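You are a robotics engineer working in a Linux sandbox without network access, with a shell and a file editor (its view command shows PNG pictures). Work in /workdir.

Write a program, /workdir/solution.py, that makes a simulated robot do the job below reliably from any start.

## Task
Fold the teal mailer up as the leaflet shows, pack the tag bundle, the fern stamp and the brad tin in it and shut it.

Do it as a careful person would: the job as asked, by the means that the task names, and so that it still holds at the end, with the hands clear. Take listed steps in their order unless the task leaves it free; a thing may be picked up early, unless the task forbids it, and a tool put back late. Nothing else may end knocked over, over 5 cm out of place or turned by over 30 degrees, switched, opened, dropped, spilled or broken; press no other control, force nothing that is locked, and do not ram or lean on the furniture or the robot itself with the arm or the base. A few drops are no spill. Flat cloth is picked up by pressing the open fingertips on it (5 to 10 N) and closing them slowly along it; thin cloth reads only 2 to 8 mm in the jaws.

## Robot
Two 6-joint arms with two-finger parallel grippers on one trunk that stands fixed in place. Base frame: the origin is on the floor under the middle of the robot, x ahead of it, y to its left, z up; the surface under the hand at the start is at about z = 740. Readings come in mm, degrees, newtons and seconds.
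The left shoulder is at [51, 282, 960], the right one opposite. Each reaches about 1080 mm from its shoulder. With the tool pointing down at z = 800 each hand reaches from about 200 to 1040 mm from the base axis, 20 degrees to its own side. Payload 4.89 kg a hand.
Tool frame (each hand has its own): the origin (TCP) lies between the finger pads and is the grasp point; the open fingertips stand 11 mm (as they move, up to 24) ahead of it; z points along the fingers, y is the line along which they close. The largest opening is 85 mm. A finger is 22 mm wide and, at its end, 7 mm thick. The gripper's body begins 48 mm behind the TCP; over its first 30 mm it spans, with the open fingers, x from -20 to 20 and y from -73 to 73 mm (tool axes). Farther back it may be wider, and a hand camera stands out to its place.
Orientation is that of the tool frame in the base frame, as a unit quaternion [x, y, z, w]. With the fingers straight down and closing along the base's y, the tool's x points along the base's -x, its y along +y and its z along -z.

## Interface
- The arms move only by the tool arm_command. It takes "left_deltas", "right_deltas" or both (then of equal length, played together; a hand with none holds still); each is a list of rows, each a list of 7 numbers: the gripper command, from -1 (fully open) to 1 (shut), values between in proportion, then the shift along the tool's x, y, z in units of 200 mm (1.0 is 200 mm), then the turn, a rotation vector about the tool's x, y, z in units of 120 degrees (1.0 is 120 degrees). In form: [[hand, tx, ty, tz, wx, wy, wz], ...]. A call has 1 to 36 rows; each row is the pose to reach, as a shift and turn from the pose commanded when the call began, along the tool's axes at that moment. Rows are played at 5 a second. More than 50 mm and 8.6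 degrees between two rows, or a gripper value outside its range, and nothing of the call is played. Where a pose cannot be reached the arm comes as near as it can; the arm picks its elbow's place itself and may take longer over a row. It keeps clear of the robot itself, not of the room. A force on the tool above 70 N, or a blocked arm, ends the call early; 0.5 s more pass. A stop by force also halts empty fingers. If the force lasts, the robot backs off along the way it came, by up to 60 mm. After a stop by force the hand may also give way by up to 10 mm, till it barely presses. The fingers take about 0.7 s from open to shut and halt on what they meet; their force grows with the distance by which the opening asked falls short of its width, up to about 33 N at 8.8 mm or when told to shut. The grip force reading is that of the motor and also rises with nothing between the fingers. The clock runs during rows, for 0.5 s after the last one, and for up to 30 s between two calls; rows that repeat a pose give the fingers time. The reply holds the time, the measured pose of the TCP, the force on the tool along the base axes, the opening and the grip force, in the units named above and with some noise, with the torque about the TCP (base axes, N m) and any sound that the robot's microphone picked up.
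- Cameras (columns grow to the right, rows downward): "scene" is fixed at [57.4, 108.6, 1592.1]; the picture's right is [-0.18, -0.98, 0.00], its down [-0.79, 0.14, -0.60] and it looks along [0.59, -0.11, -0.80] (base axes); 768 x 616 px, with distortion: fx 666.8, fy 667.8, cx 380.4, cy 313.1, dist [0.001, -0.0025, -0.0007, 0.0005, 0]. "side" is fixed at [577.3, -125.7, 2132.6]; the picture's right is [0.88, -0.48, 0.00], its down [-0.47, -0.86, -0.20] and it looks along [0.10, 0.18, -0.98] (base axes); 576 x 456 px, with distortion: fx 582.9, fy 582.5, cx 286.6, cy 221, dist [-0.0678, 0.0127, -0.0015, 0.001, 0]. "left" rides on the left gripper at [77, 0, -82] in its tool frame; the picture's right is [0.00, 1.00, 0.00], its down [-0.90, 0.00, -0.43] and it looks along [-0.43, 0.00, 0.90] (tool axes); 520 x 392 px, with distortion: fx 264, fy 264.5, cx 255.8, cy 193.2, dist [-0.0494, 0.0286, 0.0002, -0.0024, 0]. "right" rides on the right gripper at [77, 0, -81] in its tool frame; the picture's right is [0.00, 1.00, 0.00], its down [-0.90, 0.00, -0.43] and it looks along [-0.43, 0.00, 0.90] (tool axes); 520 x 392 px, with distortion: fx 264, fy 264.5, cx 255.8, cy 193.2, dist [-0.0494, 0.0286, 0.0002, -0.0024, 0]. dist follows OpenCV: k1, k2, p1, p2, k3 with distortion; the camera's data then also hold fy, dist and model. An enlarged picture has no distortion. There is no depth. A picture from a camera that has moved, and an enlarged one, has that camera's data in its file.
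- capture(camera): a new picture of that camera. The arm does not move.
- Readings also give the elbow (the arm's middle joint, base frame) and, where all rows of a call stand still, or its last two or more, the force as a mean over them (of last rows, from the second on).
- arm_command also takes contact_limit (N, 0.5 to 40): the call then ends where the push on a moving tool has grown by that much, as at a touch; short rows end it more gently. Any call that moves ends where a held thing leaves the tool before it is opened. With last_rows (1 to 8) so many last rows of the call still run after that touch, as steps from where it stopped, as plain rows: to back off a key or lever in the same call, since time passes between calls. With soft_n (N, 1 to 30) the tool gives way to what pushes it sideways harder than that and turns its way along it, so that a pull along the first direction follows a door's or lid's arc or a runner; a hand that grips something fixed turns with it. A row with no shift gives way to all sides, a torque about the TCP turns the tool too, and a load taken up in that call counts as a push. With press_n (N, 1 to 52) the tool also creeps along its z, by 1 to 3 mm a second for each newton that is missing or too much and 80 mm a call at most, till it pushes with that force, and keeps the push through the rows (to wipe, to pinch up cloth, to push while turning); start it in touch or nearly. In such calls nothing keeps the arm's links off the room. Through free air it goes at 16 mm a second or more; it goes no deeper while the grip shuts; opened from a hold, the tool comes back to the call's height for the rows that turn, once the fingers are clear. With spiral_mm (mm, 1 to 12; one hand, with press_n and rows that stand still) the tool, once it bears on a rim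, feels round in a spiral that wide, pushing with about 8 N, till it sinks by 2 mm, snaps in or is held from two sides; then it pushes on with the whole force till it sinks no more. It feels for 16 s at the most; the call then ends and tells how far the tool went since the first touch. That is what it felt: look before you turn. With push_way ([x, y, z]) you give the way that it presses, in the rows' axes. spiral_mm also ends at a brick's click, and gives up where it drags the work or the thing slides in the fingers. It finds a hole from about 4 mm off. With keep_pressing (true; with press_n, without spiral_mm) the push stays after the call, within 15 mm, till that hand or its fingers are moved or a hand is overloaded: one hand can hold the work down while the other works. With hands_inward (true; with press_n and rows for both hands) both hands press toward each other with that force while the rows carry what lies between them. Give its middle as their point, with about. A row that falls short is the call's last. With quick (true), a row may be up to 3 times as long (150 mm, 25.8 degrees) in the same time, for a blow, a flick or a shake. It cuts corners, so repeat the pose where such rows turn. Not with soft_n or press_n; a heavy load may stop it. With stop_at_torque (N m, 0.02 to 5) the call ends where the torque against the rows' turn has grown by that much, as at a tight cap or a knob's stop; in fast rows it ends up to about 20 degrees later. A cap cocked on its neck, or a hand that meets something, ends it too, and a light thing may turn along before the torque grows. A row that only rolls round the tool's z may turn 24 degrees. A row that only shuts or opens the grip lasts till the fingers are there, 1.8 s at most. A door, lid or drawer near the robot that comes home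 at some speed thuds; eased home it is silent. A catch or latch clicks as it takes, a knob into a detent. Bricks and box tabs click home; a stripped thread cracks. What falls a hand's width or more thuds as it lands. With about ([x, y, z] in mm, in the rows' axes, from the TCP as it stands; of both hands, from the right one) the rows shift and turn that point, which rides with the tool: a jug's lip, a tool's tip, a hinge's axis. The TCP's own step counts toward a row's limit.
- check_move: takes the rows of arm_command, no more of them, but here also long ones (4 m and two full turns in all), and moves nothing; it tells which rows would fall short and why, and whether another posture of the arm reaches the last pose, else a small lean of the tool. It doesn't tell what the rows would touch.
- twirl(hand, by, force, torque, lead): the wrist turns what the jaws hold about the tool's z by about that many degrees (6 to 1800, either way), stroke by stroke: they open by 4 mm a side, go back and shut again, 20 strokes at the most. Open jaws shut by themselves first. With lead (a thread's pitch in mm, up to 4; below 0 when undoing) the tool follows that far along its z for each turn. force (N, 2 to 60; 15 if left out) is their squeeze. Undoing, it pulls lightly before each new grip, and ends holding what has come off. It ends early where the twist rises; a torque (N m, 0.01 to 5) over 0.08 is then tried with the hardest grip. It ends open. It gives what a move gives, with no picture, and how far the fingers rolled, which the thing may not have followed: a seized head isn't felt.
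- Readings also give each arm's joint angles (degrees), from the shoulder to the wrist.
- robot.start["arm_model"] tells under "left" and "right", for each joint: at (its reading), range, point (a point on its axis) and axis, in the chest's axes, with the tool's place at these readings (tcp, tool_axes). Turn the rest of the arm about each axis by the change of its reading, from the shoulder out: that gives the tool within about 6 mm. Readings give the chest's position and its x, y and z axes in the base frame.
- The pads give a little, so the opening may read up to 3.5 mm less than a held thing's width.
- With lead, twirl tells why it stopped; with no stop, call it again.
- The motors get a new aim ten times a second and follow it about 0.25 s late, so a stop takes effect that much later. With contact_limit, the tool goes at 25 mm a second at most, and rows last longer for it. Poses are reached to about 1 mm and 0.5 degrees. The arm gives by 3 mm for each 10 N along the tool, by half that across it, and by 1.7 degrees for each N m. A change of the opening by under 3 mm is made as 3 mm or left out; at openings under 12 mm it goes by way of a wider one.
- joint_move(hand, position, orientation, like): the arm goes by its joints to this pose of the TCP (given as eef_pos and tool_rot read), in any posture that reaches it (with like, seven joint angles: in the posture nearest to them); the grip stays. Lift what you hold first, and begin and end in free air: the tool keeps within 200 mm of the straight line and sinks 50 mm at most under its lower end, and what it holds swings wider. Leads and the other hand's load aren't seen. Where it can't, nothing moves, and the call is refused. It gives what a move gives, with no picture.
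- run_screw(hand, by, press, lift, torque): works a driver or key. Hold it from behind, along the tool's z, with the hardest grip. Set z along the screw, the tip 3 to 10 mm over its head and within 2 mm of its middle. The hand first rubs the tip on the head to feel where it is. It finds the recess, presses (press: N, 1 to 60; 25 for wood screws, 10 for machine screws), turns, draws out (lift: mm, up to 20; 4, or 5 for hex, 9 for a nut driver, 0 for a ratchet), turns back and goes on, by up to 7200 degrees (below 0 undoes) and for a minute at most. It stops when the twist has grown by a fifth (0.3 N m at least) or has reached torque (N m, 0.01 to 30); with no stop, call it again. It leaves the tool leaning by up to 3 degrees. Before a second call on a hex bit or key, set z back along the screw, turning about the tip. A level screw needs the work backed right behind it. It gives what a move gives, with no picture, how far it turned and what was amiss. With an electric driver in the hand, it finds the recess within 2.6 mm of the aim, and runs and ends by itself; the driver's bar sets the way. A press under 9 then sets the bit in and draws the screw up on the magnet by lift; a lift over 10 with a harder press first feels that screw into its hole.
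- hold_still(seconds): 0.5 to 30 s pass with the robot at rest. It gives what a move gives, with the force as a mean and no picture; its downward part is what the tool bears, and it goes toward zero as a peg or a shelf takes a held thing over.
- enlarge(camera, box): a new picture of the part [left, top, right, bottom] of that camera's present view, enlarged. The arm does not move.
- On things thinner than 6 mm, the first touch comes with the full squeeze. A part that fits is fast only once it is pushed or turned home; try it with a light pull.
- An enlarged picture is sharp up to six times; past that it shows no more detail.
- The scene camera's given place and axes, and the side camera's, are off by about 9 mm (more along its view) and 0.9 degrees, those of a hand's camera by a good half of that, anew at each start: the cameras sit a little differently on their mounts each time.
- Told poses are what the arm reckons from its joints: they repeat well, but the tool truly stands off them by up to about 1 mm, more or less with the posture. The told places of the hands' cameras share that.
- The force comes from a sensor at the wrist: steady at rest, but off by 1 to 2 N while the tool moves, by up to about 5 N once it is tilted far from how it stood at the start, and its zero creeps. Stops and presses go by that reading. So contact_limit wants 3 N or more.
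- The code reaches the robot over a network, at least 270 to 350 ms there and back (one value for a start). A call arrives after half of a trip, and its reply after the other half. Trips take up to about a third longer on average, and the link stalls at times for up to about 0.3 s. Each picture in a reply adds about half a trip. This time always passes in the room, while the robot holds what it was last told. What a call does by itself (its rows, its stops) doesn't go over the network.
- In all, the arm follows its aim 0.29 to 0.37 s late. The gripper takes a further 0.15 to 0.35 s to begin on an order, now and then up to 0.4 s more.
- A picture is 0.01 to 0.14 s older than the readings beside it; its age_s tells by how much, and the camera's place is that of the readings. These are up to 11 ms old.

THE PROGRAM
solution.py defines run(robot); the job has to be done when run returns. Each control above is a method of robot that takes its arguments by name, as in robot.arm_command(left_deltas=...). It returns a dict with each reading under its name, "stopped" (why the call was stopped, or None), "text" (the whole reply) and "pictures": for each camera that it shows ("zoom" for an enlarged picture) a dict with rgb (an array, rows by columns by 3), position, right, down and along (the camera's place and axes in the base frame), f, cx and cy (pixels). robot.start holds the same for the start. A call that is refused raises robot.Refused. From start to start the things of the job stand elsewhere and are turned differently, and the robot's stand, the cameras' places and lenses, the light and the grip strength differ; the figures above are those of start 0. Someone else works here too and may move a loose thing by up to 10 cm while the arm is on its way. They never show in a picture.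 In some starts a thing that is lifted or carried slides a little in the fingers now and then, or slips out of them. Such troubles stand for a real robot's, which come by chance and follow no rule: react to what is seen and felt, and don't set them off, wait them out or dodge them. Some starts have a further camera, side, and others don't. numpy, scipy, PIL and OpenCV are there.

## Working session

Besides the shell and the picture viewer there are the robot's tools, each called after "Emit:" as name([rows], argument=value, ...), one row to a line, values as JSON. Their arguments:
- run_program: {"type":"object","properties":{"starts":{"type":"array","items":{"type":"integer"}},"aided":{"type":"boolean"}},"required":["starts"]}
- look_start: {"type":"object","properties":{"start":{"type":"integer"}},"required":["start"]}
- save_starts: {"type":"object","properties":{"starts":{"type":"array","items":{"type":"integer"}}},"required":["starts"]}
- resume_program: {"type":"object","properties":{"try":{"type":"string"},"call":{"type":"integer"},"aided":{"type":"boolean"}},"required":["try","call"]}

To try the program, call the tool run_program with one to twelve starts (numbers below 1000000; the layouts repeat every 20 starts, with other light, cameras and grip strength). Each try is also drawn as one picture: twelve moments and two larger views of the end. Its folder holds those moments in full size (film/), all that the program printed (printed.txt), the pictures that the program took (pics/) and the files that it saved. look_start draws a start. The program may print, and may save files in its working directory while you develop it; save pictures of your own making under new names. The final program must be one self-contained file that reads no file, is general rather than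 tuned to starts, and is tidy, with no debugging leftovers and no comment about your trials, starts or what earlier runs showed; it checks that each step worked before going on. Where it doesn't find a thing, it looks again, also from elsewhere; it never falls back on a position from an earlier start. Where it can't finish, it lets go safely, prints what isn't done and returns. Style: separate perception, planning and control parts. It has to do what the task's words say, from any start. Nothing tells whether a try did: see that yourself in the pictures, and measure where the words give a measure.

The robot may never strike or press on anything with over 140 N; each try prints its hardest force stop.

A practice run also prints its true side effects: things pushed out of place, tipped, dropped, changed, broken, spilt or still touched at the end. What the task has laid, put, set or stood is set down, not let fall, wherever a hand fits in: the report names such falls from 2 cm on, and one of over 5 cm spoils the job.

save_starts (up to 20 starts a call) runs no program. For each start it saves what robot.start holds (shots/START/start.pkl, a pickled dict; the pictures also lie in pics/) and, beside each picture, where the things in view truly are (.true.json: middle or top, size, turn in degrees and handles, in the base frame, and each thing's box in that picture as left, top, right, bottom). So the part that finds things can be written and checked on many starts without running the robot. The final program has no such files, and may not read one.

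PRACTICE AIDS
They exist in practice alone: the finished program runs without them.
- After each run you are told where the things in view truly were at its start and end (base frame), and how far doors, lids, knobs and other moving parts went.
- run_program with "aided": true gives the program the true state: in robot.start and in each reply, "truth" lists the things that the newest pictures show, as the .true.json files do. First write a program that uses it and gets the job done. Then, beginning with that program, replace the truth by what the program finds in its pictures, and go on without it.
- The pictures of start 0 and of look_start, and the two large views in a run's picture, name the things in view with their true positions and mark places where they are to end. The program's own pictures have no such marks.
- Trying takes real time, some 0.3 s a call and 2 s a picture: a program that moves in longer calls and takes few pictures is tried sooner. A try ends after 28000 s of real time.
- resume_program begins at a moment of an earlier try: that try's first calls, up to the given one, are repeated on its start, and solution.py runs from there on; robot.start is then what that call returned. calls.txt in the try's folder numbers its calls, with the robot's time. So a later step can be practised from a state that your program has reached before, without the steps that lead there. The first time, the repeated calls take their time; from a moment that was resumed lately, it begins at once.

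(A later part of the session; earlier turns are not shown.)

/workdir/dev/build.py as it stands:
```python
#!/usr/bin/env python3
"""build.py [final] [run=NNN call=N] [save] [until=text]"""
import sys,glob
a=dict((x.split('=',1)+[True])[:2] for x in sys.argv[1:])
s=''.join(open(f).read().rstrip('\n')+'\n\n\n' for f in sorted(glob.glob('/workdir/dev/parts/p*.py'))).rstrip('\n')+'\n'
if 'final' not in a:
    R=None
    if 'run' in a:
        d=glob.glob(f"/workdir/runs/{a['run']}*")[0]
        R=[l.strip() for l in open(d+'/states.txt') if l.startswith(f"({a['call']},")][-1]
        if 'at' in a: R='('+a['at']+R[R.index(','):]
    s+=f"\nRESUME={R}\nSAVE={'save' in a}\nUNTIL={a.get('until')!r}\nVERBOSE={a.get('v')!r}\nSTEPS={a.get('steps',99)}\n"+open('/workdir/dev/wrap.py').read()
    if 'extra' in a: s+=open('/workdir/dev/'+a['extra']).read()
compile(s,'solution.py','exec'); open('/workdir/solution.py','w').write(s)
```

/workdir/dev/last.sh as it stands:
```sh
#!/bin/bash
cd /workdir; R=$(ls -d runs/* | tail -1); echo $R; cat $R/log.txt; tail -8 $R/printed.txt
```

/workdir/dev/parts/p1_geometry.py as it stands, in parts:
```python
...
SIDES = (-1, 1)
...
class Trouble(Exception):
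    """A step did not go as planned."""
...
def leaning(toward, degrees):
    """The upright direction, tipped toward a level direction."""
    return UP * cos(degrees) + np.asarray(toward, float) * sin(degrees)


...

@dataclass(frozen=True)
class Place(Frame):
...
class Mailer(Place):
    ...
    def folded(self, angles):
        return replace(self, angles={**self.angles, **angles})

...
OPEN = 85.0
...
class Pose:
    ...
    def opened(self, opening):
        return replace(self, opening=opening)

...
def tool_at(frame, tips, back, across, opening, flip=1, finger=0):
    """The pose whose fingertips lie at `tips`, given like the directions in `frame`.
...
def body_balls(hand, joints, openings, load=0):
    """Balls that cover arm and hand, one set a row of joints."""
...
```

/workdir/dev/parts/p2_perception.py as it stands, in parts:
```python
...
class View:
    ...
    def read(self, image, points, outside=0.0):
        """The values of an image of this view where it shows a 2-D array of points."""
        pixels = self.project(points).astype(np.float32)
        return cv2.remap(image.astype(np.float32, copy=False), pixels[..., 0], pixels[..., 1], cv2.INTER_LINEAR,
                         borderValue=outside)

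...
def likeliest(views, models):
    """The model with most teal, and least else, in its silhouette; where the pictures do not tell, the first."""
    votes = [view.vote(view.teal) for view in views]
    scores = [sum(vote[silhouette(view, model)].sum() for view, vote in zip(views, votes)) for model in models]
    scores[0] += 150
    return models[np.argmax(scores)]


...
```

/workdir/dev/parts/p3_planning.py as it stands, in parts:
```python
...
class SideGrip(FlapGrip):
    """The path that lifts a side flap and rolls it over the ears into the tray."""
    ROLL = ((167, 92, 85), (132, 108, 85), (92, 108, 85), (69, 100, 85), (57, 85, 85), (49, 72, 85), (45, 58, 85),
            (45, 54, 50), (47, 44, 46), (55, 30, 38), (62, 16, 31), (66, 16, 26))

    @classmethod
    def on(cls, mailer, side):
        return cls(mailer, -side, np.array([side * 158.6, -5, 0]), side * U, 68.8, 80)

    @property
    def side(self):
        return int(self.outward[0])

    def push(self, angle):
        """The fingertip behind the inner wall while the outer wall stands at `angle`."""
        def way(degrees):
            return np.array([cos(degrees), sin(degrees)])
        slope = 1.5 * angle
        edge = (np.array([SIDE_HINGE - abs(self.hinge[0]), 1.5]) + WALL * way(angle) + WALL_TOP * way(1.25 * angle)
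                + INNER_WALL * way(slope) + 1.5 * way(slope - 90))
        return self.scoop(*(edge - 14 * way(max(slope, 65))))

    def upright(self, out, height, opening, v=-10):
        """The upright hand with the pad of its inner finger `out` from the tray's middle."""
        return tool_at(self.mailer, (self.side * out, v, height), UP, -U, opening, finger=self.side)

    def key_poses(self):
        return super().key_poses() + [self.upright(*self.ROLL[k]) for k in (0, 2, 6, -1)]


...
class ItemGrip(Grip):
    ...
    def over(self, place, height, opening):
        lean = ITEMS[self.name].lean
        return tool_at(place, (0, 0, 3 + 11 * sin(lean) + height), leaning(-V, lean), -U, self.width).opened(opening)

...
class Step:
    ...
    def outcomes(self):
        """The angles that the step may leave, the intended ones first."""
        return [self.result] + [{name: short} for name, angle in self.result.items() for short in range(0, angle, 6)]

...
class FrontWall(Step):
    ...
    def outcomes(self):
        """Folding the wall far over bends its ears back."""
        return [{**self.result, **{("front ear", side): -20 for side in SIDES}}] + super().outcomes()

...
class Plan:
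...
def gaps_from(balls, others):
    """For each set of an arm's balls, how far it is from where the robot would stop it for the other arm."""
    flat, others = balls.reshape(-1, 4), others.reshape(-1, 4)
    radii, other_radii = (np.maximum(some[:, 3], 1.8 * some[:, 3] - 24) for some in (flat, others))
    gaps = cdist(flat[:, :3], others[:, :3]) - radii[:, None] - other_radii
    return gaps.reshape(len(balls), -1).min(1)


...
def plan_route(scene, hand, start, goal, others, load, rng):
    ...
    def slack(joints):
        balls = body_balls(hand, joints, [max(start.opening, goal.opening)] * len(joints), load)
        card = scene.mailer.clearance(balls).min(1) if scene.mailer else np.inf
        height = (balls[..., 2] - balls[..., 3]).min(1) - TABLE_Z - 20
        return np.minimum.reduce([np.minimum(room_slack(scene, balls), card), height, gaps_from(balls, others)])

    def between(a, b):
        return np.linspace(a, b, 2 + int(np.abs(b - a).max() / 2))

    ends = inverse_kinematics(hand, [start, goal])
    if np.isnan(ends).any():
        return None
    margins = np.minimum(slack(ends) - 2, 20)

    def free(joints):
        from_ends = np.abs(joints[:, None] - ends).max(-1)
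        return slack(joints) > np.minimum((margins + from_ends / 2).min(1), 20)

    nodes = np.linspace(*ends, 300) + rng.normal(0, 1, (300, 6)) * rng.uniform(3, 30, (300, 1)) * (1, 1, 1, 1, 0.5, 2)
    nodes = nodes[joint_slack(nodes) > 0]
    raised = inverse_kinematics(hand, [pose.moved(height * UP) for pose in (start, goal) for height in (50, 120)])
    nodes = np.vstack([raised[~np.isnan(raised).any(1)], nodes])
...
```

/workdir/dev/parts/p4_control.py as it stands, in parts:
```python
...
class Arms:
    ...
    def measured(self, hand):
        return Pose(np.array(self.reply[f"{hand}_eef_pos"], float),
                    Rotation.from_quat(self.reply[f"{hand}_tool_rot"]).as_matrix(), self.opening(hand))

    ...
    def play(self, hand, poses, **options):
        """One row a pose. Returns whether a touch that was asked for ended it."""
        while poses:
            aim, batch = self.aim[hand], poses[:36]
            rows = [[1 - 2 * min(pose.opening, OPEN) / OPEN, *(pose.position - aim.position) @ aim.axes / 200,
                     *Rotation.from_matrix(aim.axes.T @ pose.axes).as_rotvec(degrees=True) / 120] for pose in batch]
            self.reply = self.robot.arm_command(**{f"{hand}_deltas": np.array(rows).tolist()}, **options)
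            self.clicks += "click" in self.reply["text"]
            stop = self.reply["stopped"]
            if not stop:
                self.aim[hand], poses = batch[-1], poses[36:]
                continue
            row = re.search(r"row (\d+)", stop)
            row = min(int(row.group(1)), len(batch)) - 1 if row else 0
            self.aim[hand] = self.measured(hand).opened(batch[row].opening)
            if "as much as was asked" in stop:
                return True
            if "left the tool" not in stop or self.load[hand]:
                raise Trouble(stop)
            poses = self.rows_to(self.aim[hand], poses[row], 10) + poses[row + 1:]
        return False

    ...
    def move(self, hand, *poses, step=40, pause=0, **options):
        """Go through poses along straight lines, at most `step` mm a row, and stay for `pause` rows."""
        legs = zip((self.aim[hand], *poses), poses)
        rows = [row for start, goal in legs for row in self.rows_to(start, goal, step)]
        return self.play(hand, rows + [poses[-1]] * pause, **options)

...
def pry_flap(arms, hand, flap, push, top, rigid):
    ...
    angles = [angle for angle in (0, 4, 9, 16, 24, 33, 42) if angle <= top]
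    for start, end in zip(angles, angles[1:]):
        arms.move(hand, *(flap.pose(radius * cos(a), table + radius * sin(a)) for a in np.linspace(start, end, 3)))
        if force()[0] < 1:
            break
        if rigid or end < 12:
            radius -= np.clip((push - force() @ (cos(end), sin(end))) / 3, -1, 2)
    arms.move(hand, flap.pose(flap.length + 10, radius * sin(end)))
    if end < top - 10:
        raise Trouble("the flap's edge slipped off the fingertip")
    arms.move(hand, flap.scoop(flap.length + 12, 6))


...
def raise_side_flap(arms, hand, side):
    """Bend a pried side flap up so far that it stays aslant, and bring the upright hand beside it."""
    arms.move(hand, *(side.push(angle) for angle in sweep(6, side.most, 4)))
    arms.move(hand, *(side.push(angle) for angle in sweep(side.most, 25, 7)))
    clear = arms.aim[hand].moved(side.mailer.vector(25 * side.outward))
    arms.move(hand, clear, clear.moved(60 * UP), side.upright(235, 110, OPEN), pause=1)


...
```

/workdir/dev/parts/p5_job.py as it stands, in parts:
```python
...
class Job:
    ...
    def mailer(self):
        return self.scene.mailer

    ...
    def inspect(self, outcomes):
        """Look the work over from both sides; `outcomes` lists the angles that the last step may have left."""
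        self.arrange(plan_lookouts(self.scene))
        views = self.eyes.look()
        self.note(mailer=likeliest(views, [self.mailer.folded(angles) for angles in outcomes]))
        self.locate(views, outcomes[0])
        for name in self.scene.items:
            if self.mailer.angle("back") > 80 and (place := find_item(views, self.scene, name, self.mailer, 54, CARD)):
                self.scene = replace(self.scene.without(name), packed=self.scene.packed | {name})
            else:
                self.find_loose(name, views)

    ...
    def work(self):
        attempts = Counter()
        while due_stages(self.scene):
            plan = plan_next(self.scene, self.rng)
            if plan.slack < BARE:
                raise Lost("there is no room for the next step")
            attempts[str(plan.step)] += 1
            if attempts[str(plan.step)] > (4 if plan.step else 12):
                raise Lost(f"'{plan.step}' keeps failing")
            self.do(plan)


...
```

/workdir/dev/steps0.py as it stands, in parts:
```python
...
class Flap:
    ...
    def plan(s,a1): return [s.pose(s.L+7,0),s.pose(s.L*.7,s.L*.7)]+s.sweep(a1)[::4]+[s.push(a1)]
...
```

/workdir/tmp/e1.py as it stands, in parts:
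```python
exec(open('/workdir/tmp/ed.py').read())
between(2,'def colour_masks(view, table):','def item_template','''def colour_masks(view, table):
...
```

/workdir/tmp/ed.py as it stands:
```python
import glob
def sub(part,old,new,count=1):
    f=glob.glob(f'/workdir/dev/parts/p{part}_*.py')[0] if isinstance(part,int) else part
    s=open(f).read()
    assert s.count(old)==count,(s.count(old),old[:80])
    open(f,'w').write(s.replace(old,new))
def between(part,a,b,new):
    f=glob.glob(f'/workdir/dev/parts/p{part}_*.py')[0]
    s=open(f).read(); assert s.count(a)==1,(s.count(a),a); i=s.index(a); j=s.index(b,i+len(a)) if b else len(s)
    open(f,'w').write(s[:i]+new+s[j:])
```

```bash
cd /workdir; cat > tmp/e2.py <<'E'
exec(open('/workdir/tmp/ed.py').read())
between(3,'    """The path that lifts a side flap and rolls','    @classmethod','''    """The path that lifts a side flap and rolls it over the ears into the tray.

    Of the two creases at the wall's top, the one that gives first takes most of the fold, and the tab reaches its
    slot only if that is the outer one. So the finger stands the flap up straight and then wipes low across it.
    """
    # the inner finger's distance from the tray's middle and its height, the opening, and the hand's outward lean
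    READY = (235, 110, 50, 30)
    STANDING = ((218, 66, 50, 30), (187, 83, 50, 30), (168, 99, 50, 30), (147, 108, 50, 30), (117, 96, 50, 30))
    WIPING = ((96, 81, 50, 30), (86, 80, 50, 27), (76, 79, 50, 20), (66, 77, 50, 10), (54, 70, 50, 0),
              (45, 54, 50, 0), (47, 44, 46, 0), (55, 30, 38, 0), (62, 16, 31, 0), (66, 16, 26, 0))

''')
between(3,'    def upright(self, out, height, opening, v=-10):','@dataclass','''    def over(self, out, height, opening, lean=0, v=-10):
        """The hand with the pad of its inner finger `out` from the tray's middle."""
        return tool_at(self.mailer, (self.side * out, v, height), leaning(self.outward, lean), -U, opening,
                       finger=self.side)

    def key_poses(self):
        return super().key_poses() + [self.over(*row) for row in (self.STANDING[0], *self.WIPING[::3])]


''')
sub(3,'''        return [{**self.result, **{("front ear", side): -20 for side in SIDES}}] + super().outcomes()''','''        return [{**self.result, **{("front ear", side): -20 for side in SIDES}}] + super().outcomes()[1:]''')
sub(3,'''    margins = np.minimum(slack(ends) - 2, 20)
''','''    if gaps_from(body_balls(hand, ends[1:], [goal.opening]), others)[0] < 0:
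        return None
    margins = np.minimum(slack(ends) - 2, 20)
''')
import re
f='/workdir/dev/parts/p4_control.py'; s=open(f).read().replace('side.upright(','side.over('); open(f,'w').write(s)
sub(4,'side.over(235, 110, OPEN), pause=1)','side.over(*side.READY), pause=1)')
sub(4,'and bring the upright hand beside it','and bring the hand out beside it')
sub(4,'''    arms.move(hand, side.over(225, 72, OPEN))
    for waypoint in side.ROLL:
''','''    arms.move(hand, side.over(*side.STANDING[0]))
    for waypoint in side.STANDING[1:] + side.WIPING:
''')
sub(4,'side.over(70, height, 0, v)','side.over(70, height, 0, v=v)')
sub(4,'''            stop = self.reply["stopped"]
''','''            stop, short = self.reply["stopped"], re.findall(r"short by ([\\d.]+) mm", self.reply["text"])
            if not stop and max(map(float, short), default=0) > 6:
                self.aim[hand] = self.measured(hand).opened(batch[-1].opening)
                raise Trouble(f"the {hand} hand fell short of its path")
''')
sub(5,'side.upright(235, 110, OPEN)','side.over(*side.READY)')
sub(2,'''    """The model with most teal, and least else, in its silhouette; where the pictures do not tell, the first."""''','''    """The model with most teal, and least else, in its silhouette; where the pictures do not tell, the first or last."""''')
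sub(2,'''    scores[0] += 150
''','''    scores[0] += 150
    scores[-1] += 100
''')
sub(5,'[self.mailer.folded(angles) for angles in outcomes]))','[self.mailer.folded(angles) for angles in outcomes] + [self.mailer]))')
E
python3 tmp/e2.py; grep -h -o 'out of reach.*' runs/05*/log.txt | cut -c1-170 | sort | uniq | head -5; python3 dev/build.py run=052_start28 call=21 steps=1 v=front
```

```text
out of reach, approached as far as the arm can: row 12 (row 12: the arm would meet the robot's body; short by 8.0 mm and 0.0 degrees)
out of reach, approached as far as the arm can: row 13 (row 13: the arm would meet the other arm; short by 4.0 mm and 0.0 degrees)
out of reach, approached as far as the arm can: row 13 (row 13: the arm would meet the other arm; short by 6.0 mm and 1.0 degrees)
out of reach, approached as far as the arm can: row 14 (row 14: the arm would meet the other arm; short by 14.0 mm and 1.0 degrees)
out of reach, approached as far as the arm can: row 14 (row 14: the arm would meet the other arm; short by 17.0 mm and 2.0 degrees)
```

Emit:
resume_program(try="052_start28", call=21, aided=true)

```text
start 28: the program ran to its end; ended at 173 s after 35 calls; force stops 0; side effects: none; picture: runs/057_start28/film.png
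truly, at the start (base frame, mm): teal mailer middle [588.0, 190.0, 741.0], turned -33.0 degrees; tag bundle middle [902.0, -198.0, 748.0], turned -150.0 degrees; teal mailer inside top [591.0, 193.0, 743.0], turned -33.0 degrees; fern stamp middle [893.0, 62.0, 748.0], turned -24.0 degrees; brad tin middle [736.0, -53.0, 748.0], turned 82.0 degrees; teal mailer lid middle [681.0, 331.0, 741.0], turned to -0.0 degrees (shut 90.0, open 0.0); teal mailer back wall middle [635.0, 261.0, 741.0], turned to -0.0 degrees (shut 90.0, open 0.0); teal mailer left lid wing middle [596.0, 386.0, 741.0], turned to 0.0 degrees (shut 90.0, open 0.0); teal mailer left back ear middle [544.0, 319.0, 741.0], turned to 0.0 degrees (shut 90.0, open 0.0); teal mailer tuck flap middle [724.0, 397.0, 741.0], turned to -0.0 degrees (shut 90.0, open 0.0); teal mailer right lid wing middle [766.0, 274.0, 741.0], turned to 0.0 degrees (shut 90.0, open 0.0); teal mailer left outer wall middle [486.0, 257.0, 741.0], turned to -0.0 degrees (shut 90.0, open 0.0); teal mailer right back ear middle [724.0, 200.0, 741.0], turned to 0.0 degrees (shut 90.0, open 0.0); teal mailer left wall top middle [456.0, 277.0, 741.0], turned to -0.0 degrees (shut 90.0, open 0.0); teal mailer left inner wall middle [426.0, 296.0, 741.0], turned to -0.0 degrees (shut 90.0, open 0.0); teal mailer right outer wall middle [690.0, 123.0, 741.0], turned to -0.0 degrees (shut 90.0, open 0.0)
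truly, at the end (base frame, mm): teal mailer middle [590.0, 191.0, 742.0], turned -33.0 degrees; tag bundle middle [902.0, -198.0, 748.0], turned -150.0 degrees; teal mailer inside top [592.0, 194.0, 743.0], turned -33.0 degrees; fern stamp middle [893.0, 62.0, 748.0], turned -24.0 degrees; brad tin middle [736.0, -53.0, 748.0], turned 82.0 degrees; teal mailer left outer wall middle [487.0, 257.0, 742.0], turned to 0.1 degrees (shut 90.0, open 0.0); teal mailer left wall top middle [456.0, 277.0, 742.0], turned to -0.0 degrees (shut 90.0, open 0.0); teal mailer right front ear middle [635.0, 62.0, 743.0], turned to -0.0 degrees (shut 90.0, open 0.0); teal mailer right outer wall middle [692.0, 125.0, 742.0], turned to 0.0 degrees (shut 90.0, open 0.0); teal mailer left back ear middle [544.0, 319.0, 742.0], turned to 0.1 degrees (shut 90.0, open 0.0); teal mailer left inner wall middle [426.0, 296.0, 742.0], turned to -0.0 degrees (shut 90.0, open 0.0); teal mailer right wall top middle [723.0, 105.0, 742.0], turned to -0.0 degrees (shut 90.0, open 0.0); teal mailer right inner wall middle [753.0, 85.0, 742.0], turned to -0.0 degrees (shut 90.0, open 0.0); teal mailer left front ear middle [454.0, 179.0, 743.0], turned to 0.0 degrees (shut 90.0, open 0.0); teal mailer front wall middle [544.0, 120.0, 743.0], turned to 2.4 degrees (shut 90.0, open 0.0); teal mailer right back ear middle [725.0, 203.0, 742.0], turned to 0.0 degrees (shut 90.0, open 0.0)
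truly, parts that move: teal mailer lid turns from 90 (shut) to 0 (open) degrees: -0 at the start, -0 to -0 on the way, 0 at the end; teal mailer back wall turns from 90 (shut) to 0 (open) degrees: -0 at the start, -0 to -0 on the way, 0 at the end; teal mailer left lid wing turns from 90 (shut) to 0 (open) degrees: 0 at the start, 0 to 0 on the way, 0 at the end; teal mailer left back ear turns from 90 (shut) to 0 (open) degrees: 0 at the start, 0 to 0.1 on the way, 0.1 at the end; teal mailer tuck flap turns from 90 (shut) to 0 (open) degrees: -0 at the start, -0 to -0 on the way, -0 at the end; teal mailer right lid wing turns from 90 (shut) to 0 (open) degrees: 0 at the start, 0 to 0 on the way, 0 at the end; teal mailer left outer wall turns from 90 (shut) to 0 (open) degrees: -0 at the start, -0 to 0.1 on the way, 0.1 at the end; teal mailer right back ear turns from 90 (shut) to 0 (open) degrees: 0 at the start, 0 to 0 on the way, 0 at the end
ENDED Lost('until')
```

```bash
cd /workdir; dev/last.sh | cut -c1-150 | tail -32
```

```text
runs/057_start28
fold the front wall up [right slack 22] #21 real=0
      .22 r [ 45.7 -82.4 102.2] o85.2 F[-0.3 -0.5 -0.2] oF[-0.4  0.6  0.1] box[ 0.  -0.4]0.1 
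      .23 l [-34.9  35.9  96.3] o60.4 F[-0.5  1.6  1. ] oF[ 0.  -0.2  0.1] box[ 0.  -0.4]0.1 
   aim moved=0.3 ov=0.98 #27 t=98 err [0.2 0.4] -0.1 
      .28 l [-34.5  36.5  11.1] o60.4 F[-0.   1.5  0.9] oF[-0.4 -0.3  0.1] box[-0.2 -0.4]0.1 
      .29 l [-34.2  36.9   6.5] o63.6 F[-1.7 -2.5 29.3] oF[ 0.1 -0.2  0.1] box[-0.2 -0.4]0.1 
   aim moved=0.4 ov=0.98 #33 t=105 err [0.2 0.5] -0.2 
      .34 r [ 44.3 -82.6  10.1] o85.2 F[ 0.4 -0.1  0. ] oF[-2.  -2.8 29.2] box[-0.2 -0.5]0.2 
      .35 r [ 44.7 -82.1   2.7] o85.2 F[ 0.2 -2.1  5.7] oF[-1.7 -2.5 29. ] box[-0.2 -0.5]0.2 
      .36 r [ 44.7 -76.    2.7] o85.7 F[ 0.6 -5.7  1.8] oF[-2.1 -2.6 29.1] box[-0.1 -0.3]0.2 
      .37 r [ 44.8 -75.9   2.6] o85.7 F[ 0.6 -6.   2.1] oF[-2.3 -2.2 29.1] box[-0.1 -0.3]0.2 
      .38 r [ 45.  -75.4   2.6] o85.7 F[ 1.9 -9.3  2.4] oF[-2.4 -1.7 28.9] box[0.2 0. ]0.2 
      .39 r [ 45.2 -74.9   5.9] o85.7 F[ 2.4 -7.9 -0.5] oF[-2.4 -1.5 28.9] box[0.2 0. ]0.2 F=2.8
      .40 r [ 45.4 -74.1  11.7] o85.7 F[ 2.3 -8.  -1.3] oF[-2.5 -0.9 28.8] box[0.2 0. ]0.5 F=7.4
      .41 r [ 45.5 -72.2  18.3] o85.7 F[ 3.2 -8.4 -1.7] oF[-2.6 -0.6 28.7] box[0.1 0.2]0.5 F=13.4
      .42 r [ 45.  -66.7  28.4] o85.2 F[ 0.3 -0.1 -0.5] oF[-2.8 -0.3 29.1] box[0.5 1. ]0.5 F=2.3
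      .43 r [ 44.5 -86.   29.1] o85.2 F[ 0.4 -0.  -0.1] oF[-1.8 -1.2 28.7] box[0.5 1. ]0.5 
      .44 r [  44.9 -116.6   12.8] o29.9 F[ 1.5 -0.6  0.9] oF[-0.8 -2.3 29.2] box[0.5 1. ]0.5 
      .45 r [44.6 11.7 32.3] o29.9 F[ 1.2 -0.4  0.7] oF[-1.4 -2.5 29.2] box[0.5 1. ]0.5 
      .46  box[0.6 1.3]0.5 
      .47 r [ 45.  -86.2  88.1] o29.9 F[ 1.9 -0.7  0.6] oF[-1.8 -1.8 28.4] box[0.4 1.4]0.5 
      .48 r [ 45.7 -86.4 177.9] o29.9 F[ 1.7 -1.3  1. ] oF[-1.8 -2.2 29.1] box[0.4 1.4]0.5 
   #49 STOP stopped in row 4 (left hand): the held thing left the tool; the commanded pose is now the measured one
      .49 l [-35.1  35.9  53.9] o59.2 F[0.1 0.6 0.9] oF[ 2.4 -1.1  0.7] box[0.4 1.1]0.5 
      .50 l [-34.5  36.4  95.6] o59.2 F[0.2 0.7 0.9] oF[ 1.8 -0.7  0.7] box[0.4 1.1]0.5 
      .51 l [-133.3   32.9  268. ] o85.2 F[-0.2  0.8  1. ] oF[ 1.6 -1.1  0.6] box[0.4 1.1]0.5 
      .52 r [104.3 -31.8 269.5] o85.2 F[ 1.7 -1.3  0.6] oF[-0.3  0.5  0.5] box[0.4 1.1]0.5 
  inspect ov=0.96 #56 t=171 err [-0.2  0.3] 0.0 F=2/2
ENDED Lost('until')

ENDED Lost('until')
```

```bash
cd /workdir; cat > tmp/e3.py <<'E'
exec(open('/workdir/tmp/ed.py').read())
sub(4,'    if end < top - 10:\n','    if end < 30:\n')
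sub(5,'(4 if plan.step else 12)','(5 if plan.step else 12)')
E
python3 tmp/e3.py; python3 dev/build.py save
```

```text
(no output)
```

Emit:
run_program(starts=[27,29,31,34,35,38], aided=true)

```text
start 27: the program ran to its end; ended at 345 s after 105 calls; force stops 0; side effects: swap box is still touched; swap box back is still touched; picture: runs/058_start27/film.png
truly, at the start (base frame, mm): teal mailer middle [448.0, -138.0, 741.0], turned -54.0 degrees; tag bundle middle [515.0, -580.0, 748.0], turned -130.0 degrees; teal mailer inside top [451.0, -136.0, 743.0], turned -54.0 degrees; fern stamp middle [361.0, -415.0, 748.0], turned -1.0 degrees; brad tin middle [489.0, -411.0, 748.0], turned -78.0 degrees; teal mailer lid middle [584.0, -40.0, 741.0], turned to -0.0 degrees (shut 90.0, open 0.0); teal mailer left lid wing middle [524.0, 43.0, 741.0], turned to 0.0 degrees (shut 90.0, open 0.0); teal mailer back wall middle [517.0, -88.0, 741.0], turned to -0.0 degrees (shut 90.0, open 0.0); teal mailer tuck flap middle [649.0, 7.0, 741.0], turned to -0.0 degrees (shut 90.0, open 0.0); teal mailer left back ear middle [452.0, -2.0, 741.0], turned to 0.0 degrees (shut 90.0, open 0.0); teal mailer right lid wing middle [643.0, -122.0, 741.0], turned to 0.0 degrees (shut 90.0, open 0.0); mailer leaflet middle [728.0, -554.0, 873.0], turned -93.0 degrees; teal mailer right back ear middle [578.0, -177.0, 741.0], turned to 0.0 degrees (shut 90.0, open 0.0); blue sky card middle [509.0, -920.0, 803.0], turned -90.0 degrees; yellow fence card middle [473.0, -920.0, 803.0], turned -90.0 degrees; teal mailer left outer wall middle [376.0, -39.0, 741.0], turned to -0.0 degrees (shut 90.0, open 0.0)
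truly, at the end (base frame, mm): teal mailer middle [502.0, -152.0, 741.0], turned -69.0 degrees; tag bundle middle [515.0, -580.0, 748.0], turned -130.0 degrees; teal mailer inside top [506.0, -151.0, 743.0], turned -69.0 degrees; fern stamp middle [361.0, -415.0, 748.0], turned -1.0 degrees; brad tin middle [489.0, -411.0, 748.0], turned -78.0 degrees; teal mailer right back ear middle [611.0, -202.0, 764.0], turned to 88.4 degrees (shut 90.0, open 0.0); teal mailer back wall middle [582.0, -122.0, 741.0], turned to 0.0 degrees (shut 90.0, open 0.0); teal mailer right outer wall middle [546.0, -266.0, 742.0], turned to 0.1 degrees (shut 90.0, open 0.0); teal mailer front wall middle [452.0, -171.0, 775.0], turned to 85.9 degrees (shut 90.0, open 0.0); teal mailer right front ear middle [485.0, -273.0, 773.0], turned to -13.4 degrees (shut 90.0, open 0.0); teal mailer right wall top middle [559.0, -301.0, 742.0], turned to -0.0 degrees (shut 90.0, open 0.0); teal mailer right lid wing middle [695.0, -187.0, 742.0], turned to 0.1 degrees (shut 90.0, open 0.0); teal mailer lid middle [660.0, -92.0, 742.0], turned to 0.1 degrees (shut 90.0, open 0.0); teal mailer right inner wall middle [572.0, -334.0, 742.0], turned to -0.0 degrees (shut 90.0, open 0.0); teal mailer left back ear middle [542.0, -22.0, 742.0], turned to 0.1 degrees (shut 90.0, open 0.0); teal mailer left front ear middle [409.0, -73.0, 773.0], turned to -13.4 degrees (shut 90.0, open 0.0)
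truly, parts that move: teal mailer lid turns from 90 (shut) to 0 (open) degrees: -0 at the start, -0 to 0.2 on the way, 0.1 at the end; teal mailer left lid wing turns from 90 (shut) to 0 (open) degrees: 0 at the start, 0 to 0.1 on the way, 0.1 at the end; teal mailer back wall turns from 90 (shut) to 0 (open) degrees: -0 at the start, -0.2 to 0.1 on the way, 0 at the end; teal mailer tuck flap turns from 90 (shut) to 0 (open) degrees: -0 at the start, -0 to -0 on the way, -0 at the end; teal mailer left back ear turns from 90 (shut) to 0 (open) degrees: 0 at the start, 0 to 0.1 on the way, 0.1 at the end; teal mailer right lid wing turns from 90 (shut) to 0 (open) degrees: 0 at the start, 0 to 0.1 on the way, 0.1 at the end; teal mailer right back ear turns from 90 (shut) to 0 (open) degrees: 0 at the start, 0 to 167.7 on the way, 88.4 at the end; teal mailer left outer wall turns from 90 (shut) to 0 (open) degrees: -0 at the start, -0 to -0 on the way, 0 at the end
ENDED Trouble('the left hand fell short of its path')

start 29: the program ran to its end; ended at 1602 s after 627 calls; force stops 0; side effects: none; picture: runs/058_start29/film.png
truly, at the start (base frame, mm): teal mailer middle [570.0, 216.0, 741.0], turned -26.0 degrees; tag bundle middle [806.0, -191.0, 748.0], turned 120.0 degrees; teal mailer inside top [571.0, 220.0, 743.0], turned -26.0 degrees; fern stamp middle [751.0, -112.0, 748.0], turned 122.0 degrees; brad tin middle [839.0, 50.0, 748.0], turned 71.0 degrees; teal mailer lid middle [642.0, 368.0, 741.0], turned to -0.0 degrees (shut 90.0, open 0.0); teal mailer back wall middle [606.0, 293.0, 741.0], turned to -0.0 degrees (shut 90.0, open 0.0); teal mailer right lid wing middle [734.0, 324.0, 741.0], turned to 0.0 degrees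 (shut 90.0, open 0.0); teal mailer right back ear middle [703.0, 245.0, 741.0], turned to 0.0 degrees (shut 90.0, open 0.0); teal mailer tuck flap middle [677.0, 440.0, 741.0], turned to -0.0 degrees (shut 90.0, open 0.0); teal mailer left lid wing middle [550.0, 412.0, 741.0], turned to 0.0 degrees (shut 90.0, open 0.0); teal mailer left back ear middle [509.0, 338.0, 741.0], turned to 0.0 degrees (shut 90.0, open 0.0); teal mailer right outer wall middle [680.0, 164.0, 741.0], turned to -0.0 degrees (shut 90.0, open 0.0); teal mailer right wall top middle [713.0, 148.0, 741.0], turned to -0.0 degrees (shut 90.0, open 0.0); teal mailer left outer wall middle [460.0, 269.0, 741.0], turned to -0.0 degrees (shut 90.0, open 0.0); teal mailer right inner wall middle [745.0, 132.0, 741.0], turned to -0.0 degrees (shut 90.0, open 0.0)
truly, at the end (base frame, mm): fern stamp middle [751.0, -112.0, 748.0], turned 122.0 degrees; teal mailer left wall top middle [521.0, 233.0, 808.0], turned to 91.7 degrees (shut 90.0, open 0.0); teal mailer right wall top middle [596.0, 79.0, 809.0], turned to 87.4 degrees (shut 90.0, open 0.0); teal mailer left lid wing middle [526.0, 226.0, 782.0], turned to 90.7 degrees (shut 90.0, open 0.0); teal mailer right lid wing middle [593.0, 89.0, 782.0], turned to 92.9 degrees (shut 90.0, open 0.0); teal mailer lid middle [559.0, 156.0, 806.0], turned to 91.5 degrees (shut 90.0, open 0.0); teal mailer left outer wall middle [520.0, 236.0, 775.0], turned to 89.6 degrees (shut 90.0, open 0.0); teal mailer right outer wall middle [597.0, 76.0, 775.0], turned to 89.6 degrees (shut 90.0, open 0.0); teal mailer right inner wall middle [594.0, 83.0, 776.0], turned to 92.0 degrees (shut 90.0, open 0.0); teal mailer left inner wall middle [523.0, 229.0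, 776.0], turned to 87.7 degrees (shut 90.0, open 0.0); teal mailer front wall middle [512.0, 133.0, 775.0], turned to 89.3 degrees (shut 90.0, open 0.0); teal mailer tuck flap middle [514.0, 135.0, 774.0], turned to 88.1 degrees (shut 90.0, open 0.0); teal mailer back wall middle [604.0, 178.0, 775.0], turned to 91.0 degrees (shut 90.0, open 0.0)
truly, parts that move: teal mailer lid turns from 90 (shut) to 0 (open) degrees: -0 at the start, -1.8 to 91.5 on the way, 91.5 at the end; teal mailer back wall turns from 90 (shut) to 0 (open) degrees: -0 at the start, -0.2 to 91.1 on the way, 91 at the end; teal mailer right lid wing turns from 90 (shut) to 0 (open) degrees: 0 at the start, -0.1 to 164.6 on the way, 92.9 at the end; teal mailer right back ear turns from 90 (shut) to 0 (open) degrees: 0 at the start, 0 to 168.1 on the way, 89.4 at the end; teal mailer tuck flap turns from 90 (shut) to 0 (open) degrees: -0 at the start, -1.3 to 112.9 on the way, 88.1 at the end; teal mailer left lid wing turns from 90 (shut) to 0 (open) degrees: 0 at the start, 0 to 162.9 on the way, 90.7 at the end; teal mailer left back ear turns from 90 (shut) to 0 (open) degrees: 0 at the start, 0 to 170.5 on the way, 89.4 at the end; teal mailer right outer wall turns from 90 (shut) to 0 (open) degrees: -0 at the start, -0.2 to 90.4 on the way, 89.6 at the end
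DONE

start 31: the program ran to its end; ended at 551 s after 180 calls; force stops 0; side effects: swap box is still touched; swap box back is still touched; picture: runs/058_start31/film.png
truly, at the start (base frame, mm): teal mailer middle [513.0, 149.0, 741.0], turned -22.0 degrees; tag bundle middle [699.0, -82.0, 748.0], turned -126.0 degrees; teal mailer inside top [514.0, 152.0, 743.0], turned -22.0 degrees; fern stamp middle [607.0, -68.0, 748.0], turned 103.0 degrees; brad tin middle [770.0, -127.0, 748.0], turned -97.0 degrees; teal mailer right lid wing middle [671.0, 265.0, 741.0], turned to 0.0 degrees (shut 90.0, open 0.0); teal mailer lid middle [577.0, 304.0, 741.0], turned to -0.0 degrees (shut 90.0, open 0.0); teal mailer tuck flap middle [608.0, 378.0, 741.0], turned to -0.0 degrees (shut 90.0, open 0.0); teal mailer right back ear middle [644.0, 185.0, 741.0], turned to 0.0 degrees (shut 90.0, open 0.0); teal mailer back wall middle [545.0, 227.0, 741.0], turned to -0.0 degrees (shut 90.0, open 0.0); teal mailer left lid wing middle [483.0, 343.0, 741.0], turned to 0.0 degrees (shut 90.0, open 0.0); teal mailer right outer wall middle [625.0, 102.0, 741.0], turned to -0.0 degrees (shut 90.0, open 0.0); teal mailer left back ear middle [445.0, 267.0, 741.0], turned to 0.0 degrees (shut 90.0, open 0.0); teal mailer right wall top middle [659.0, 88.0, 741.0], turned to -0.0 degrees (shut 90.0, open 0.0); teal mailer right inner wall middle [693.0, 74.0, 741.0], turned to -0.0 degrees (shut 90.0, open 0.0); teal mailer left outer wall middle [400.0, 195.0, 741.0], turned to -0.0 degrees (shut 90.0, open 0.0)
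truly, at the end (base frame, mm): teal mailer middle [517.0, 151.0, 742.0], turned -21.0 degrees; tag bundle middle [699.0, -82.0, 748.0], turned -126.0 degrees; teal mailer inside top [519.0, 155.0, 743.0], turned -21.0 degrees; fern stamp middle [607.0, -68.0, 748.0], turned 103.0 degrees; brad tin middle [770.0, -127.0, 748.0], turned -97.0 degrees; teal mailer right back ear middle [648.0, 191.0, 742.0], turned to 0.1 degrees (shut 90.0, open 0.0); teal mailer back wall middle [548.0, 231.0, 741.0], turned to 0.0 degrees (shut 90.0, open 0.0); teal mailer right outer wall middle [631.0, 108.0, 742.0], turned to 0.1 degrees (shut 90.0, open 0.0); teal mailer right front ear middle [587.0, 94.0, 773.0], turned to 87.2 degrees (shut 90.0, open 0.0); teal mailer right lid wing middle [672.0, 272.0, 742.0], turned to 0.1 degrees (shut 90.0, open 0.0); teal mailer lid middle [578.0, 309.0, 741.0], turned to 0.0 degrees (shut 90.0, open 0.0); teal mailer right wall top middle [665.0, 94.0, 742.0], turned to -0.0 degrees (shut 90.0, open 0.0); teal mailer left back ear middle [469.0, 260.0, 764.0], turned to 92.0 degrees (shut 90.0, open 0.0); teal mailer front wall middle [499.0, 104.0, 775.0], turned to 90.5 degrees (shut 90.0, open 0.0); teal mailer right inner wall middle [699.0, 81.0, 742.0], turned to -0.0 degrees (shut 90.0, open 0.0); teal mailer left front ear middle [427.0, 156.0, 773.0], turned to 87.5 degrees (shut 90.0, open 0.0)
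truly, parts that move: teal mailer right lid wing turns from 90 (shut) to 0 (open) degrees: 0 at the start, 0 to 0.1 on the way, 0.1 at the end; teal mailer lid turns from 90 (shut) to 0 (open) degrees: -0 at the start, -0 to -0 on the way, 0 at the end; teal mailer tuck flap turns from 90 (shut) to 0 (open) degrees: -0 at the start, -0 to -0 on the way, -0 at the end; teal mailer right back ear turns from 90 (shut) to 0 (open) degrees: 0 at the start, 0 to 0.1 on the way, 0.1 at the end; teal mailer back wall turns from 90 (shut) to 0 (open) degrees: -0 at the start, -0 to -0 on the way, 0 at the end; teal mailer left lid wing turns from 90 (shut) to 0 (open) degrees: 0 at the start, 0 to 0.1 on the way, 0.1 at the end; teal mailer right outer wall turns from 90 (shut) to 0 (open) degrees: -0 at the start, -0 to 0.1 on the way, 0.1 at the end; teal mailer left back ear turns from 90 (shut) to 0 (open) degrees: 0 at the start, 0 to 169.3 on the way, 92 at the end
ENDED Trouble('the right hand fell short of its path')

start 34: the program ran to its end; ended at 462 s after 148 calls; force stops 0; side effects: swap box is still touched; swap box back is still touched; picture: runs/058_start34/film.png
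truly, at the start (base frame, mm): teal mailer middle [449.0, 206.0, 741.0], turned -28.0 degrees; tag bundle middle [728.0, -51.0, 748.0], turned -159.0 degrees; teal mailer inside top [451.0, 209.0, 743.0], turned -28.0 degrees; fern stamp middle [758.0, -180.0, 748.0], turned -131.0 degrees; brad tin middle [633.0, -158.0, 748.0], turned -60.0 degrees; teal mailer tuck flap middle [568.0, 424.0, 741.0], turned to -0.0 degrees (shut 90.0, open 0.0); teal mailer right lid wing middle [619.0, 305.0, 741.0], turned to 0.0 degrees (shut 90.0, open 0.0); teal mailer lid middle [530.0, 354.0, 741.0], turned to -0.0 degrees (shut 90.0, open 0.0); teal mailer right back ear middle [584.0, 228.0, 741.0], turned to 0.0 degrees (shut 90.0, open 0.0); teal mailer back wall middle [490.0, 281.0, 741.0], turned to -0.0 degrees (shut 90.0, open 0.0); teal mailer left lid wing middle [440.0, 402.0, 741.0], turned to 0.0 degrees (shut 90.0, open 0.0); teal mailer right outer wall middle [557.0, 148.0, 741.0], turned to -0.0 degrees (shut 90.0, open 0.0); teal mailer left back ear middle [395.0, 331.0, 741.0], turned to 0.0 degrees (shut 90.0, open 0.0); teal mailer right wall top middle [589.0, 130.0, 741.0], turned to -0.0 degrees (shut 90.0, open 0.0); teal mailer right inner wall middle [621.0, 113.0, 741.0], turned to -0.0 degrees (shut 90.0, open 0.0); teal mailer left outer wall middle [342.0, 264.0, 741.0], turned to -0.0 degrees (shut 90.0, open 0.0)
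truly, at the end (base frame, mm): teal mailer middle [452.0, 209.0, 741.0], turned -28.0 degrees; tag bundle middle [728.0, -51.0, 748.0], turned -159.0 degrees; teal mailer inside top [454.0, 212.0, 743.0], turned -28.0 degrees; fern stamp middle [758.0, -180.0, 748.0], turned -131.0 degrees; brad tin middle [633.0, -158.0, 748.0], turned -60.0 degrees; teal mailer back wall middle [492.0, 284.0, 741.0], turned to 0.0 degrees (shut 90.0, open 0.0); teal mailer right back ear middle [566.0, 243.0, 764.0], turned to 89.2 degrees (shut 90.0, open 0.0); teal mailer right front ear middle [515.0, 143.0, 774.0], turned to 86.7 degrees (shut 90.0, open 0.0); teal mailer front wall middle [428.0, 163.0, 775.0], turned to 90.0 degrees (shut 90.0, open 0.0); teal mailer right outer wall middle [560.0, 152.0, 742.0], turned to 0.1 degrees (shut 90.0, open 0.0); teal mailer right wall top middle [592.0, 135.0, 742.0], turned to -0.0 degrees (shut 90.0, open 0.0); teal mailer lid middle [530.0, 358.0, 742.0], turned to -0.0 degrees (shut 90.0, open 0.0); teal mailer left front ear middle [362.0, 223.0, 774.0], turned to 87.0 degrees (shut 90.0, open 0.0); teal mailer right lid wing middle [620.0, 310.0, 742.0], turned to 0.0 degrees (shut 90.0, open 0.0); teal mailer left back ear middle [396.0, 333.0, 742.0], turned to 0.1 degrees (shut 90.0, open 0.0); teal mailer left outer wall middle [344.0, 265.0, 742.0], turned to 0.1 degrees (shut 90.0, open 0.0)
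truly, parts that move: teal mailer tuck flap turns from 90 (shut) to 0 (open) degrees: -0 at the start, -0 to -0 on the way, -0 at the end; teal mailer right lid wing turns from 90 (shut) to 0 (open) degrees: 0 at the start, 0 to 0 on the way, 0 at the end; teal mailer lid turns from 90 (shut) to 0 (open) degrees: -0 at the start, -0 to -0 on the way, -0 at the end; teal mailer right back ear turns from 90 (shut) to 0 (open) degrees: 0 at the start, 0 to 169.7 on the way, 89.2 at the end; teal mailer back wall turns from 90 (shut) to 0 (open) degrees: -0 at the start, -0 to 0.3 on the way, 0 at the end; teal mailer left lid wing turns from 90 (shut) to 0 (open) degrees: 0 at the start, 0 to 0.1 on the way, 0.1 at the end; teal mailer right outer wall turns from 90 (shut) to 0 (open) degrees: -0 at the start, -0 to 0.1 on the way, 0.1 at the end; teal mailer left back ear turns from 90 (shut) to 0 (open) degrees: 0 at the start, 0 to 0.1 on the way, 0.1 at the end
ENDED Trouble('the right hand fell short of its path')

start 35: the program ran to its end; ended at 763 s after 267 calls; force stops 0; side effects: swap box front is still touched; picture: runs/058_start35/film.png
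truly, at the start (base frame, mm): teal mailer middle [658.0, 119.0, 741.0], turned 46.0 degrees; tag bundle middle [898.0, -41.0, 748.0], turned 138.0 degrees; teal mailer inside top [655.0, 122.0, 743.0], turned 46.0 degrees; fern stamp middle [911.0, -165.0, 748.0], turned -111.0 degrees; brad tin middle [833.0, -213.0, 748.0], turned -80.0 degrees; teal mailer back wall middle [597.0, 179.0, 741.0], turned to -0.0 degrees (shut 90.0, open 0.0); teal mailer right back ear middle [674.0, 254.0, 741.0], turned to 0.0 degrees (shut 90.0, open 0.0); teal mailer right outer wall middle [744.0, 206.0, 741.0], turned to -0.0 degrees (shut 90.0, open 0.0); teal mailer right lid wing middle [609.0, 309.0, 741.0], turned to 0.0 degrees (shut 90.0, open 0.0); teal mailer lid middle [538.0, 237.0, 741.0], turned to -0.0 degrees (shut 90.0, open 0.0); teal mailer right wall top middle [769.0, 232.0, 741.0], turned to -0.0 degrees (shut 90.0, open 0.0); teal mailer right inner wall middle [795.0, 258.0, 741.0], turned to -0.0 degrees (shut 90.0, open 0.0); teal mailer left back ear middle [523.0, 101.0, 741.0], turned to 0.0 degrees (shut 90.0, open 0.0); teal mailer right front ear middle [793.0, 137.0, 741.0], turned to -0.0 degrees (shut 90.0, open 0.0); teal mailer front wall middle [719.0, 60.0, 741.0], turned to 0.0 degrees (shut 90.0, open 0.0); teal mailer left lid wing middle [467.0, 164.0, 741.0], turned to 0.0 degrees (shut 90.0, open 0.0)
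truly, at the end (base frame, mm): teal mailer middle [594.0, 210.0, 764.0], turned -2.0 degrees; tag bundle middle [898.0, -41.0, 748.0], turned 138.0 degrees; fern stamp middle [911.0, -165.0, 748.0], turned -111.0 degrees; brad tin middle [833.0, -213.0, 748.0], turned -80.0 degrees; teal mailer right front ear middle [681.0, 195.0, 805.0], turned to 84.8 degrees (shut 90.0, open 0.0); teal mailer left inner wall middle [418.0, 241.0, 816.0], turned to 5.5 degrees (shut 90.0, open 0.0); teal mailer front wall middle [593.0, 178.0, 816.0], turned to 90.6 degrees (shut 90.0, open 0.0); teal mailer right outer wall middle [716.0, 206.0, 764.0], turned to 0.1 degrees (shut 90.0, open 0.0); teal mailer right wall top middle [753.0, 204.0, 764.0], turned to 0.0 degrees (shut 90.0, open 0.0); teal mailer right back ear middle [682.0, 283.0, 767.0], turned to 89.2 degrees (shut 90.0, open 0.0); teal mailer left wall top middle [446.0, 230.0, 796.0], turned to 4.5 degrees (shut 90.0, open 0.0); teal mailer right inner wall middle [789.0, 203.0, 765.0], turned to -0.0 degrees (shut 90.0, open 0.0); teal mailer left outer wall middle [477.0, 221.0, 779.0], turned to 30.2 degrees (shut 90.0, open 0.0); teal mailer left front ear middle [508.0, 201.0, 805.0], turned to 87.0 degrees (shut 90.0, open 0.0); teal mailer back wall middle [597.0, 290.0, 745.0], turned to 30.6 degrees (shut 90.0, open 0.0); teal mailer right lid wing middle [701.0, 369.0, 752.0], turned to 0.1 degrees (shut 90.0, open 0.0)
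truly, parts that move: teal mailer back wall turns from 90 (shut) to 0 (open) degrees: -0 at the start, -0 to 74.3 on the way, 30.6 at the end; teal mailer right back ear turns from 90 (shut) to 0 (open) degrees: 0 at the start, 0 to 170.6 on the way, 89.2 at the end; teal mailer right outer wall turns from 90 (shut) to 0 (open) degrees: -0 at the start, -0 to 0.1 on the way, 0.1 at the end; teal mailer right lid wing turns from 90 (shut) to 0 (open) degrees: 0 at the start, 0 to 0.1 on the way, 0.1 at the end; teal mailer lid turns from 90 (shut) to 0 (open) degrees: -0 at the start, -1.4 to 0.1 on the way, -1.4 at the end; teal mailer right wall top turns from 90 (shut) to 0 (open) degrees: -0 at the start, -0.1 to -0 on the way, 0 at the end; teal mailer right inner wall turns from 90 (shut) to 0 (open) degrees: -0 at the start, -0 to -0 on the way, -0 at the end; teal mailer left back ear turns from 90 (shut) to 0 (open) degrees: 0 at the start, 0 to 169.9 on the way, 89 at the end
trouble with 'raise the back wall and roll a side wall in': the right hand fell short of its path
ENDED Trouble('the right hand fell short of its path')

start 38: the program ran to its end; ended at 1522 s after 603 calls; force stops 0; side effects: none; picture: runs/058_start38/film.png
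truly, at the start (base frame, mm): teal mailer middle [414.0, 156.0, 741.0], turned -40.0 degrees; tag bundle middle [813.0, -110.0, 748.0], turned -41.0 degrees; teal mailer inside top [416.0, 159.0, 743.0], turned -40.0 degrees; fern stamp middle [630.0, -90.0, 748.0], turned 35.0 degrees; brad tin middle [676.0, -146.0, 748.0], turned -135.0 degrees; teal mailer lid middle [523.0, 285.0, 741.0], turned to -0.0 degrees (shut 90.0, open 0.0); teal mailer tuck flap middle [574.0, 345.0, 741.0], turned to -0.0 degrees (shut 90.0, open 0.0); teal mailer left lid wing middle [445.0, 350.0, 741.0], turned to 0.0 degrees (shut 90.0, open 0.0); teal mailer right lid wing middle [600.0, 219.0, 741.0], turned to 0.0 degrees (shut 90.0, open 0.0); teal mailer back wall middle [469.0, 221.0, 741.0], turned to -0.0 degrees (shut 90.0, open 0.0); teal mailer left back ear middle [386.0, 289.0, 741.0], turned to 0.0 degrees (shut 90.0, open 0.0); teal mailer right back ear middle [550.0, 150.0, 741.0], turned to 0.0 degrees (shut 90.0, open 0.0); teal mailer left outer wall middle [321.0, 235.0, 741.0], turned to -0.0 degrees (shut 90.0, open 0.0); teal mailer right outer wall middle [507.0, 77.0, 741.0], turned to -0.0 degrees (shut 90.0, open 0.0); teal mailer left wall top middle [293.0, 259.0, 741.0], turned to -0.0 degrees (shut 90.0, open 0.0); teal mailer right wall top middle [535.0, 53.0, 741.0], turned to -0.0 degrees (shut 90.0, open 0.0)
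truly, at the end (base frame, mm): teal mailer middle [459.0, 144.0, 741.0], turned -82.0 degrees; fern stamp middle [630.0, -90.0, 748.0], turned 35.0 degrees; teal mailer right wall top middle [470.0, 59.0, 809.0], turned to 89.7 degrees (shut 90.0, open 0.0); teal mailer left wall top middle [447.0, 228.0, 808.0], turned to 90.9 degrees (shut 90.0, open 0.0); teal mailer right lid wing middle [471.0, 69.0, 782.0], turned to 92.4 degrees (shut 90.0, open 0.0); teal mailer left lid wing middle [450.0, 220.0, 782.0], turned to 90.6 degrees (shut 90.0, open 0.0); teal mailer lid middle [459.0, 144.0, 806.0], turned to 91.5 degrees (shut 90.0, open 0.0); teal mailer right outer wall middle [470.0, 56.0, 775.0], turned to 89.6 degrees (shut 90.0, open 0.0); teal mailer left outer wall middle [447.0, 231.0, 775.0], turned to 89.6 degrees (shut 90.0, open 0.0); teal mailer right inner wall middle [469.0, 63.0, 776.0], turned to 89.7 degrees (shut 90.0, open 0.0); teal mailer left inner wall middle [448.0, 224.0, 776.0], turned to 88.5 degrees (shut 90.0, open 0.0); teal mailer front wall middle [407.0, 137.0, 775.0], turned to 89.3 degrees (shut 90.0, open 0.0); teal mailer tuck flap middle [410.0, 137.0, 774.0], turned to 88.1 degrees (shut 90.0, open 0.0); teal mailer back wall middle [509.0, 150.0, 775.0], turned to 91.1 degrees (shut 90.0, open 0.0)
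truly, parts that move: teal mailer lid turns from 90 (shut) to 0 (open) degrees: -0 at the start, -2.9 to 91.5 on the way, 91.5 at the end; teal mailer tuck flap turns from 90 (shut) to 0 (open) degrees: -0 at the start, -1.1 to 113.1 on the way, 88.1 at the end; teal mailer left lid wing turns from 90 (shut) to 0 (open) degrees: 0 at the start, 0 to 158.7 on the way, 90.6 at the end; teal mailer right lid wing turns from 90 (shut) to 0 (open) degrees: 0 at the start, -0.3 to 159.6 on the way, 92.4 at the end; teal mailer back wall turns from 90 (shut) to 0 (open) degrees: -0 at the start, -0 to 91.1 on the way, 91.1 at the end; teal mailer left back ear turns from 90 (shut) to 0 (open) degrees: 0 at the start, 0 to 169.6 on the way, 89.5 at the end; teal mailer right back ear turns from 90 (shut) to 0 (open) degrees: 0 at the start, 0 to 170.9 on the way, 89.5 at the end; teal mailer left outer wall turns from 90 (shut) to 0 (open) degrees: -0 at the start, -0 to 90.4 on the way, 89.6 at the end
DONE
```

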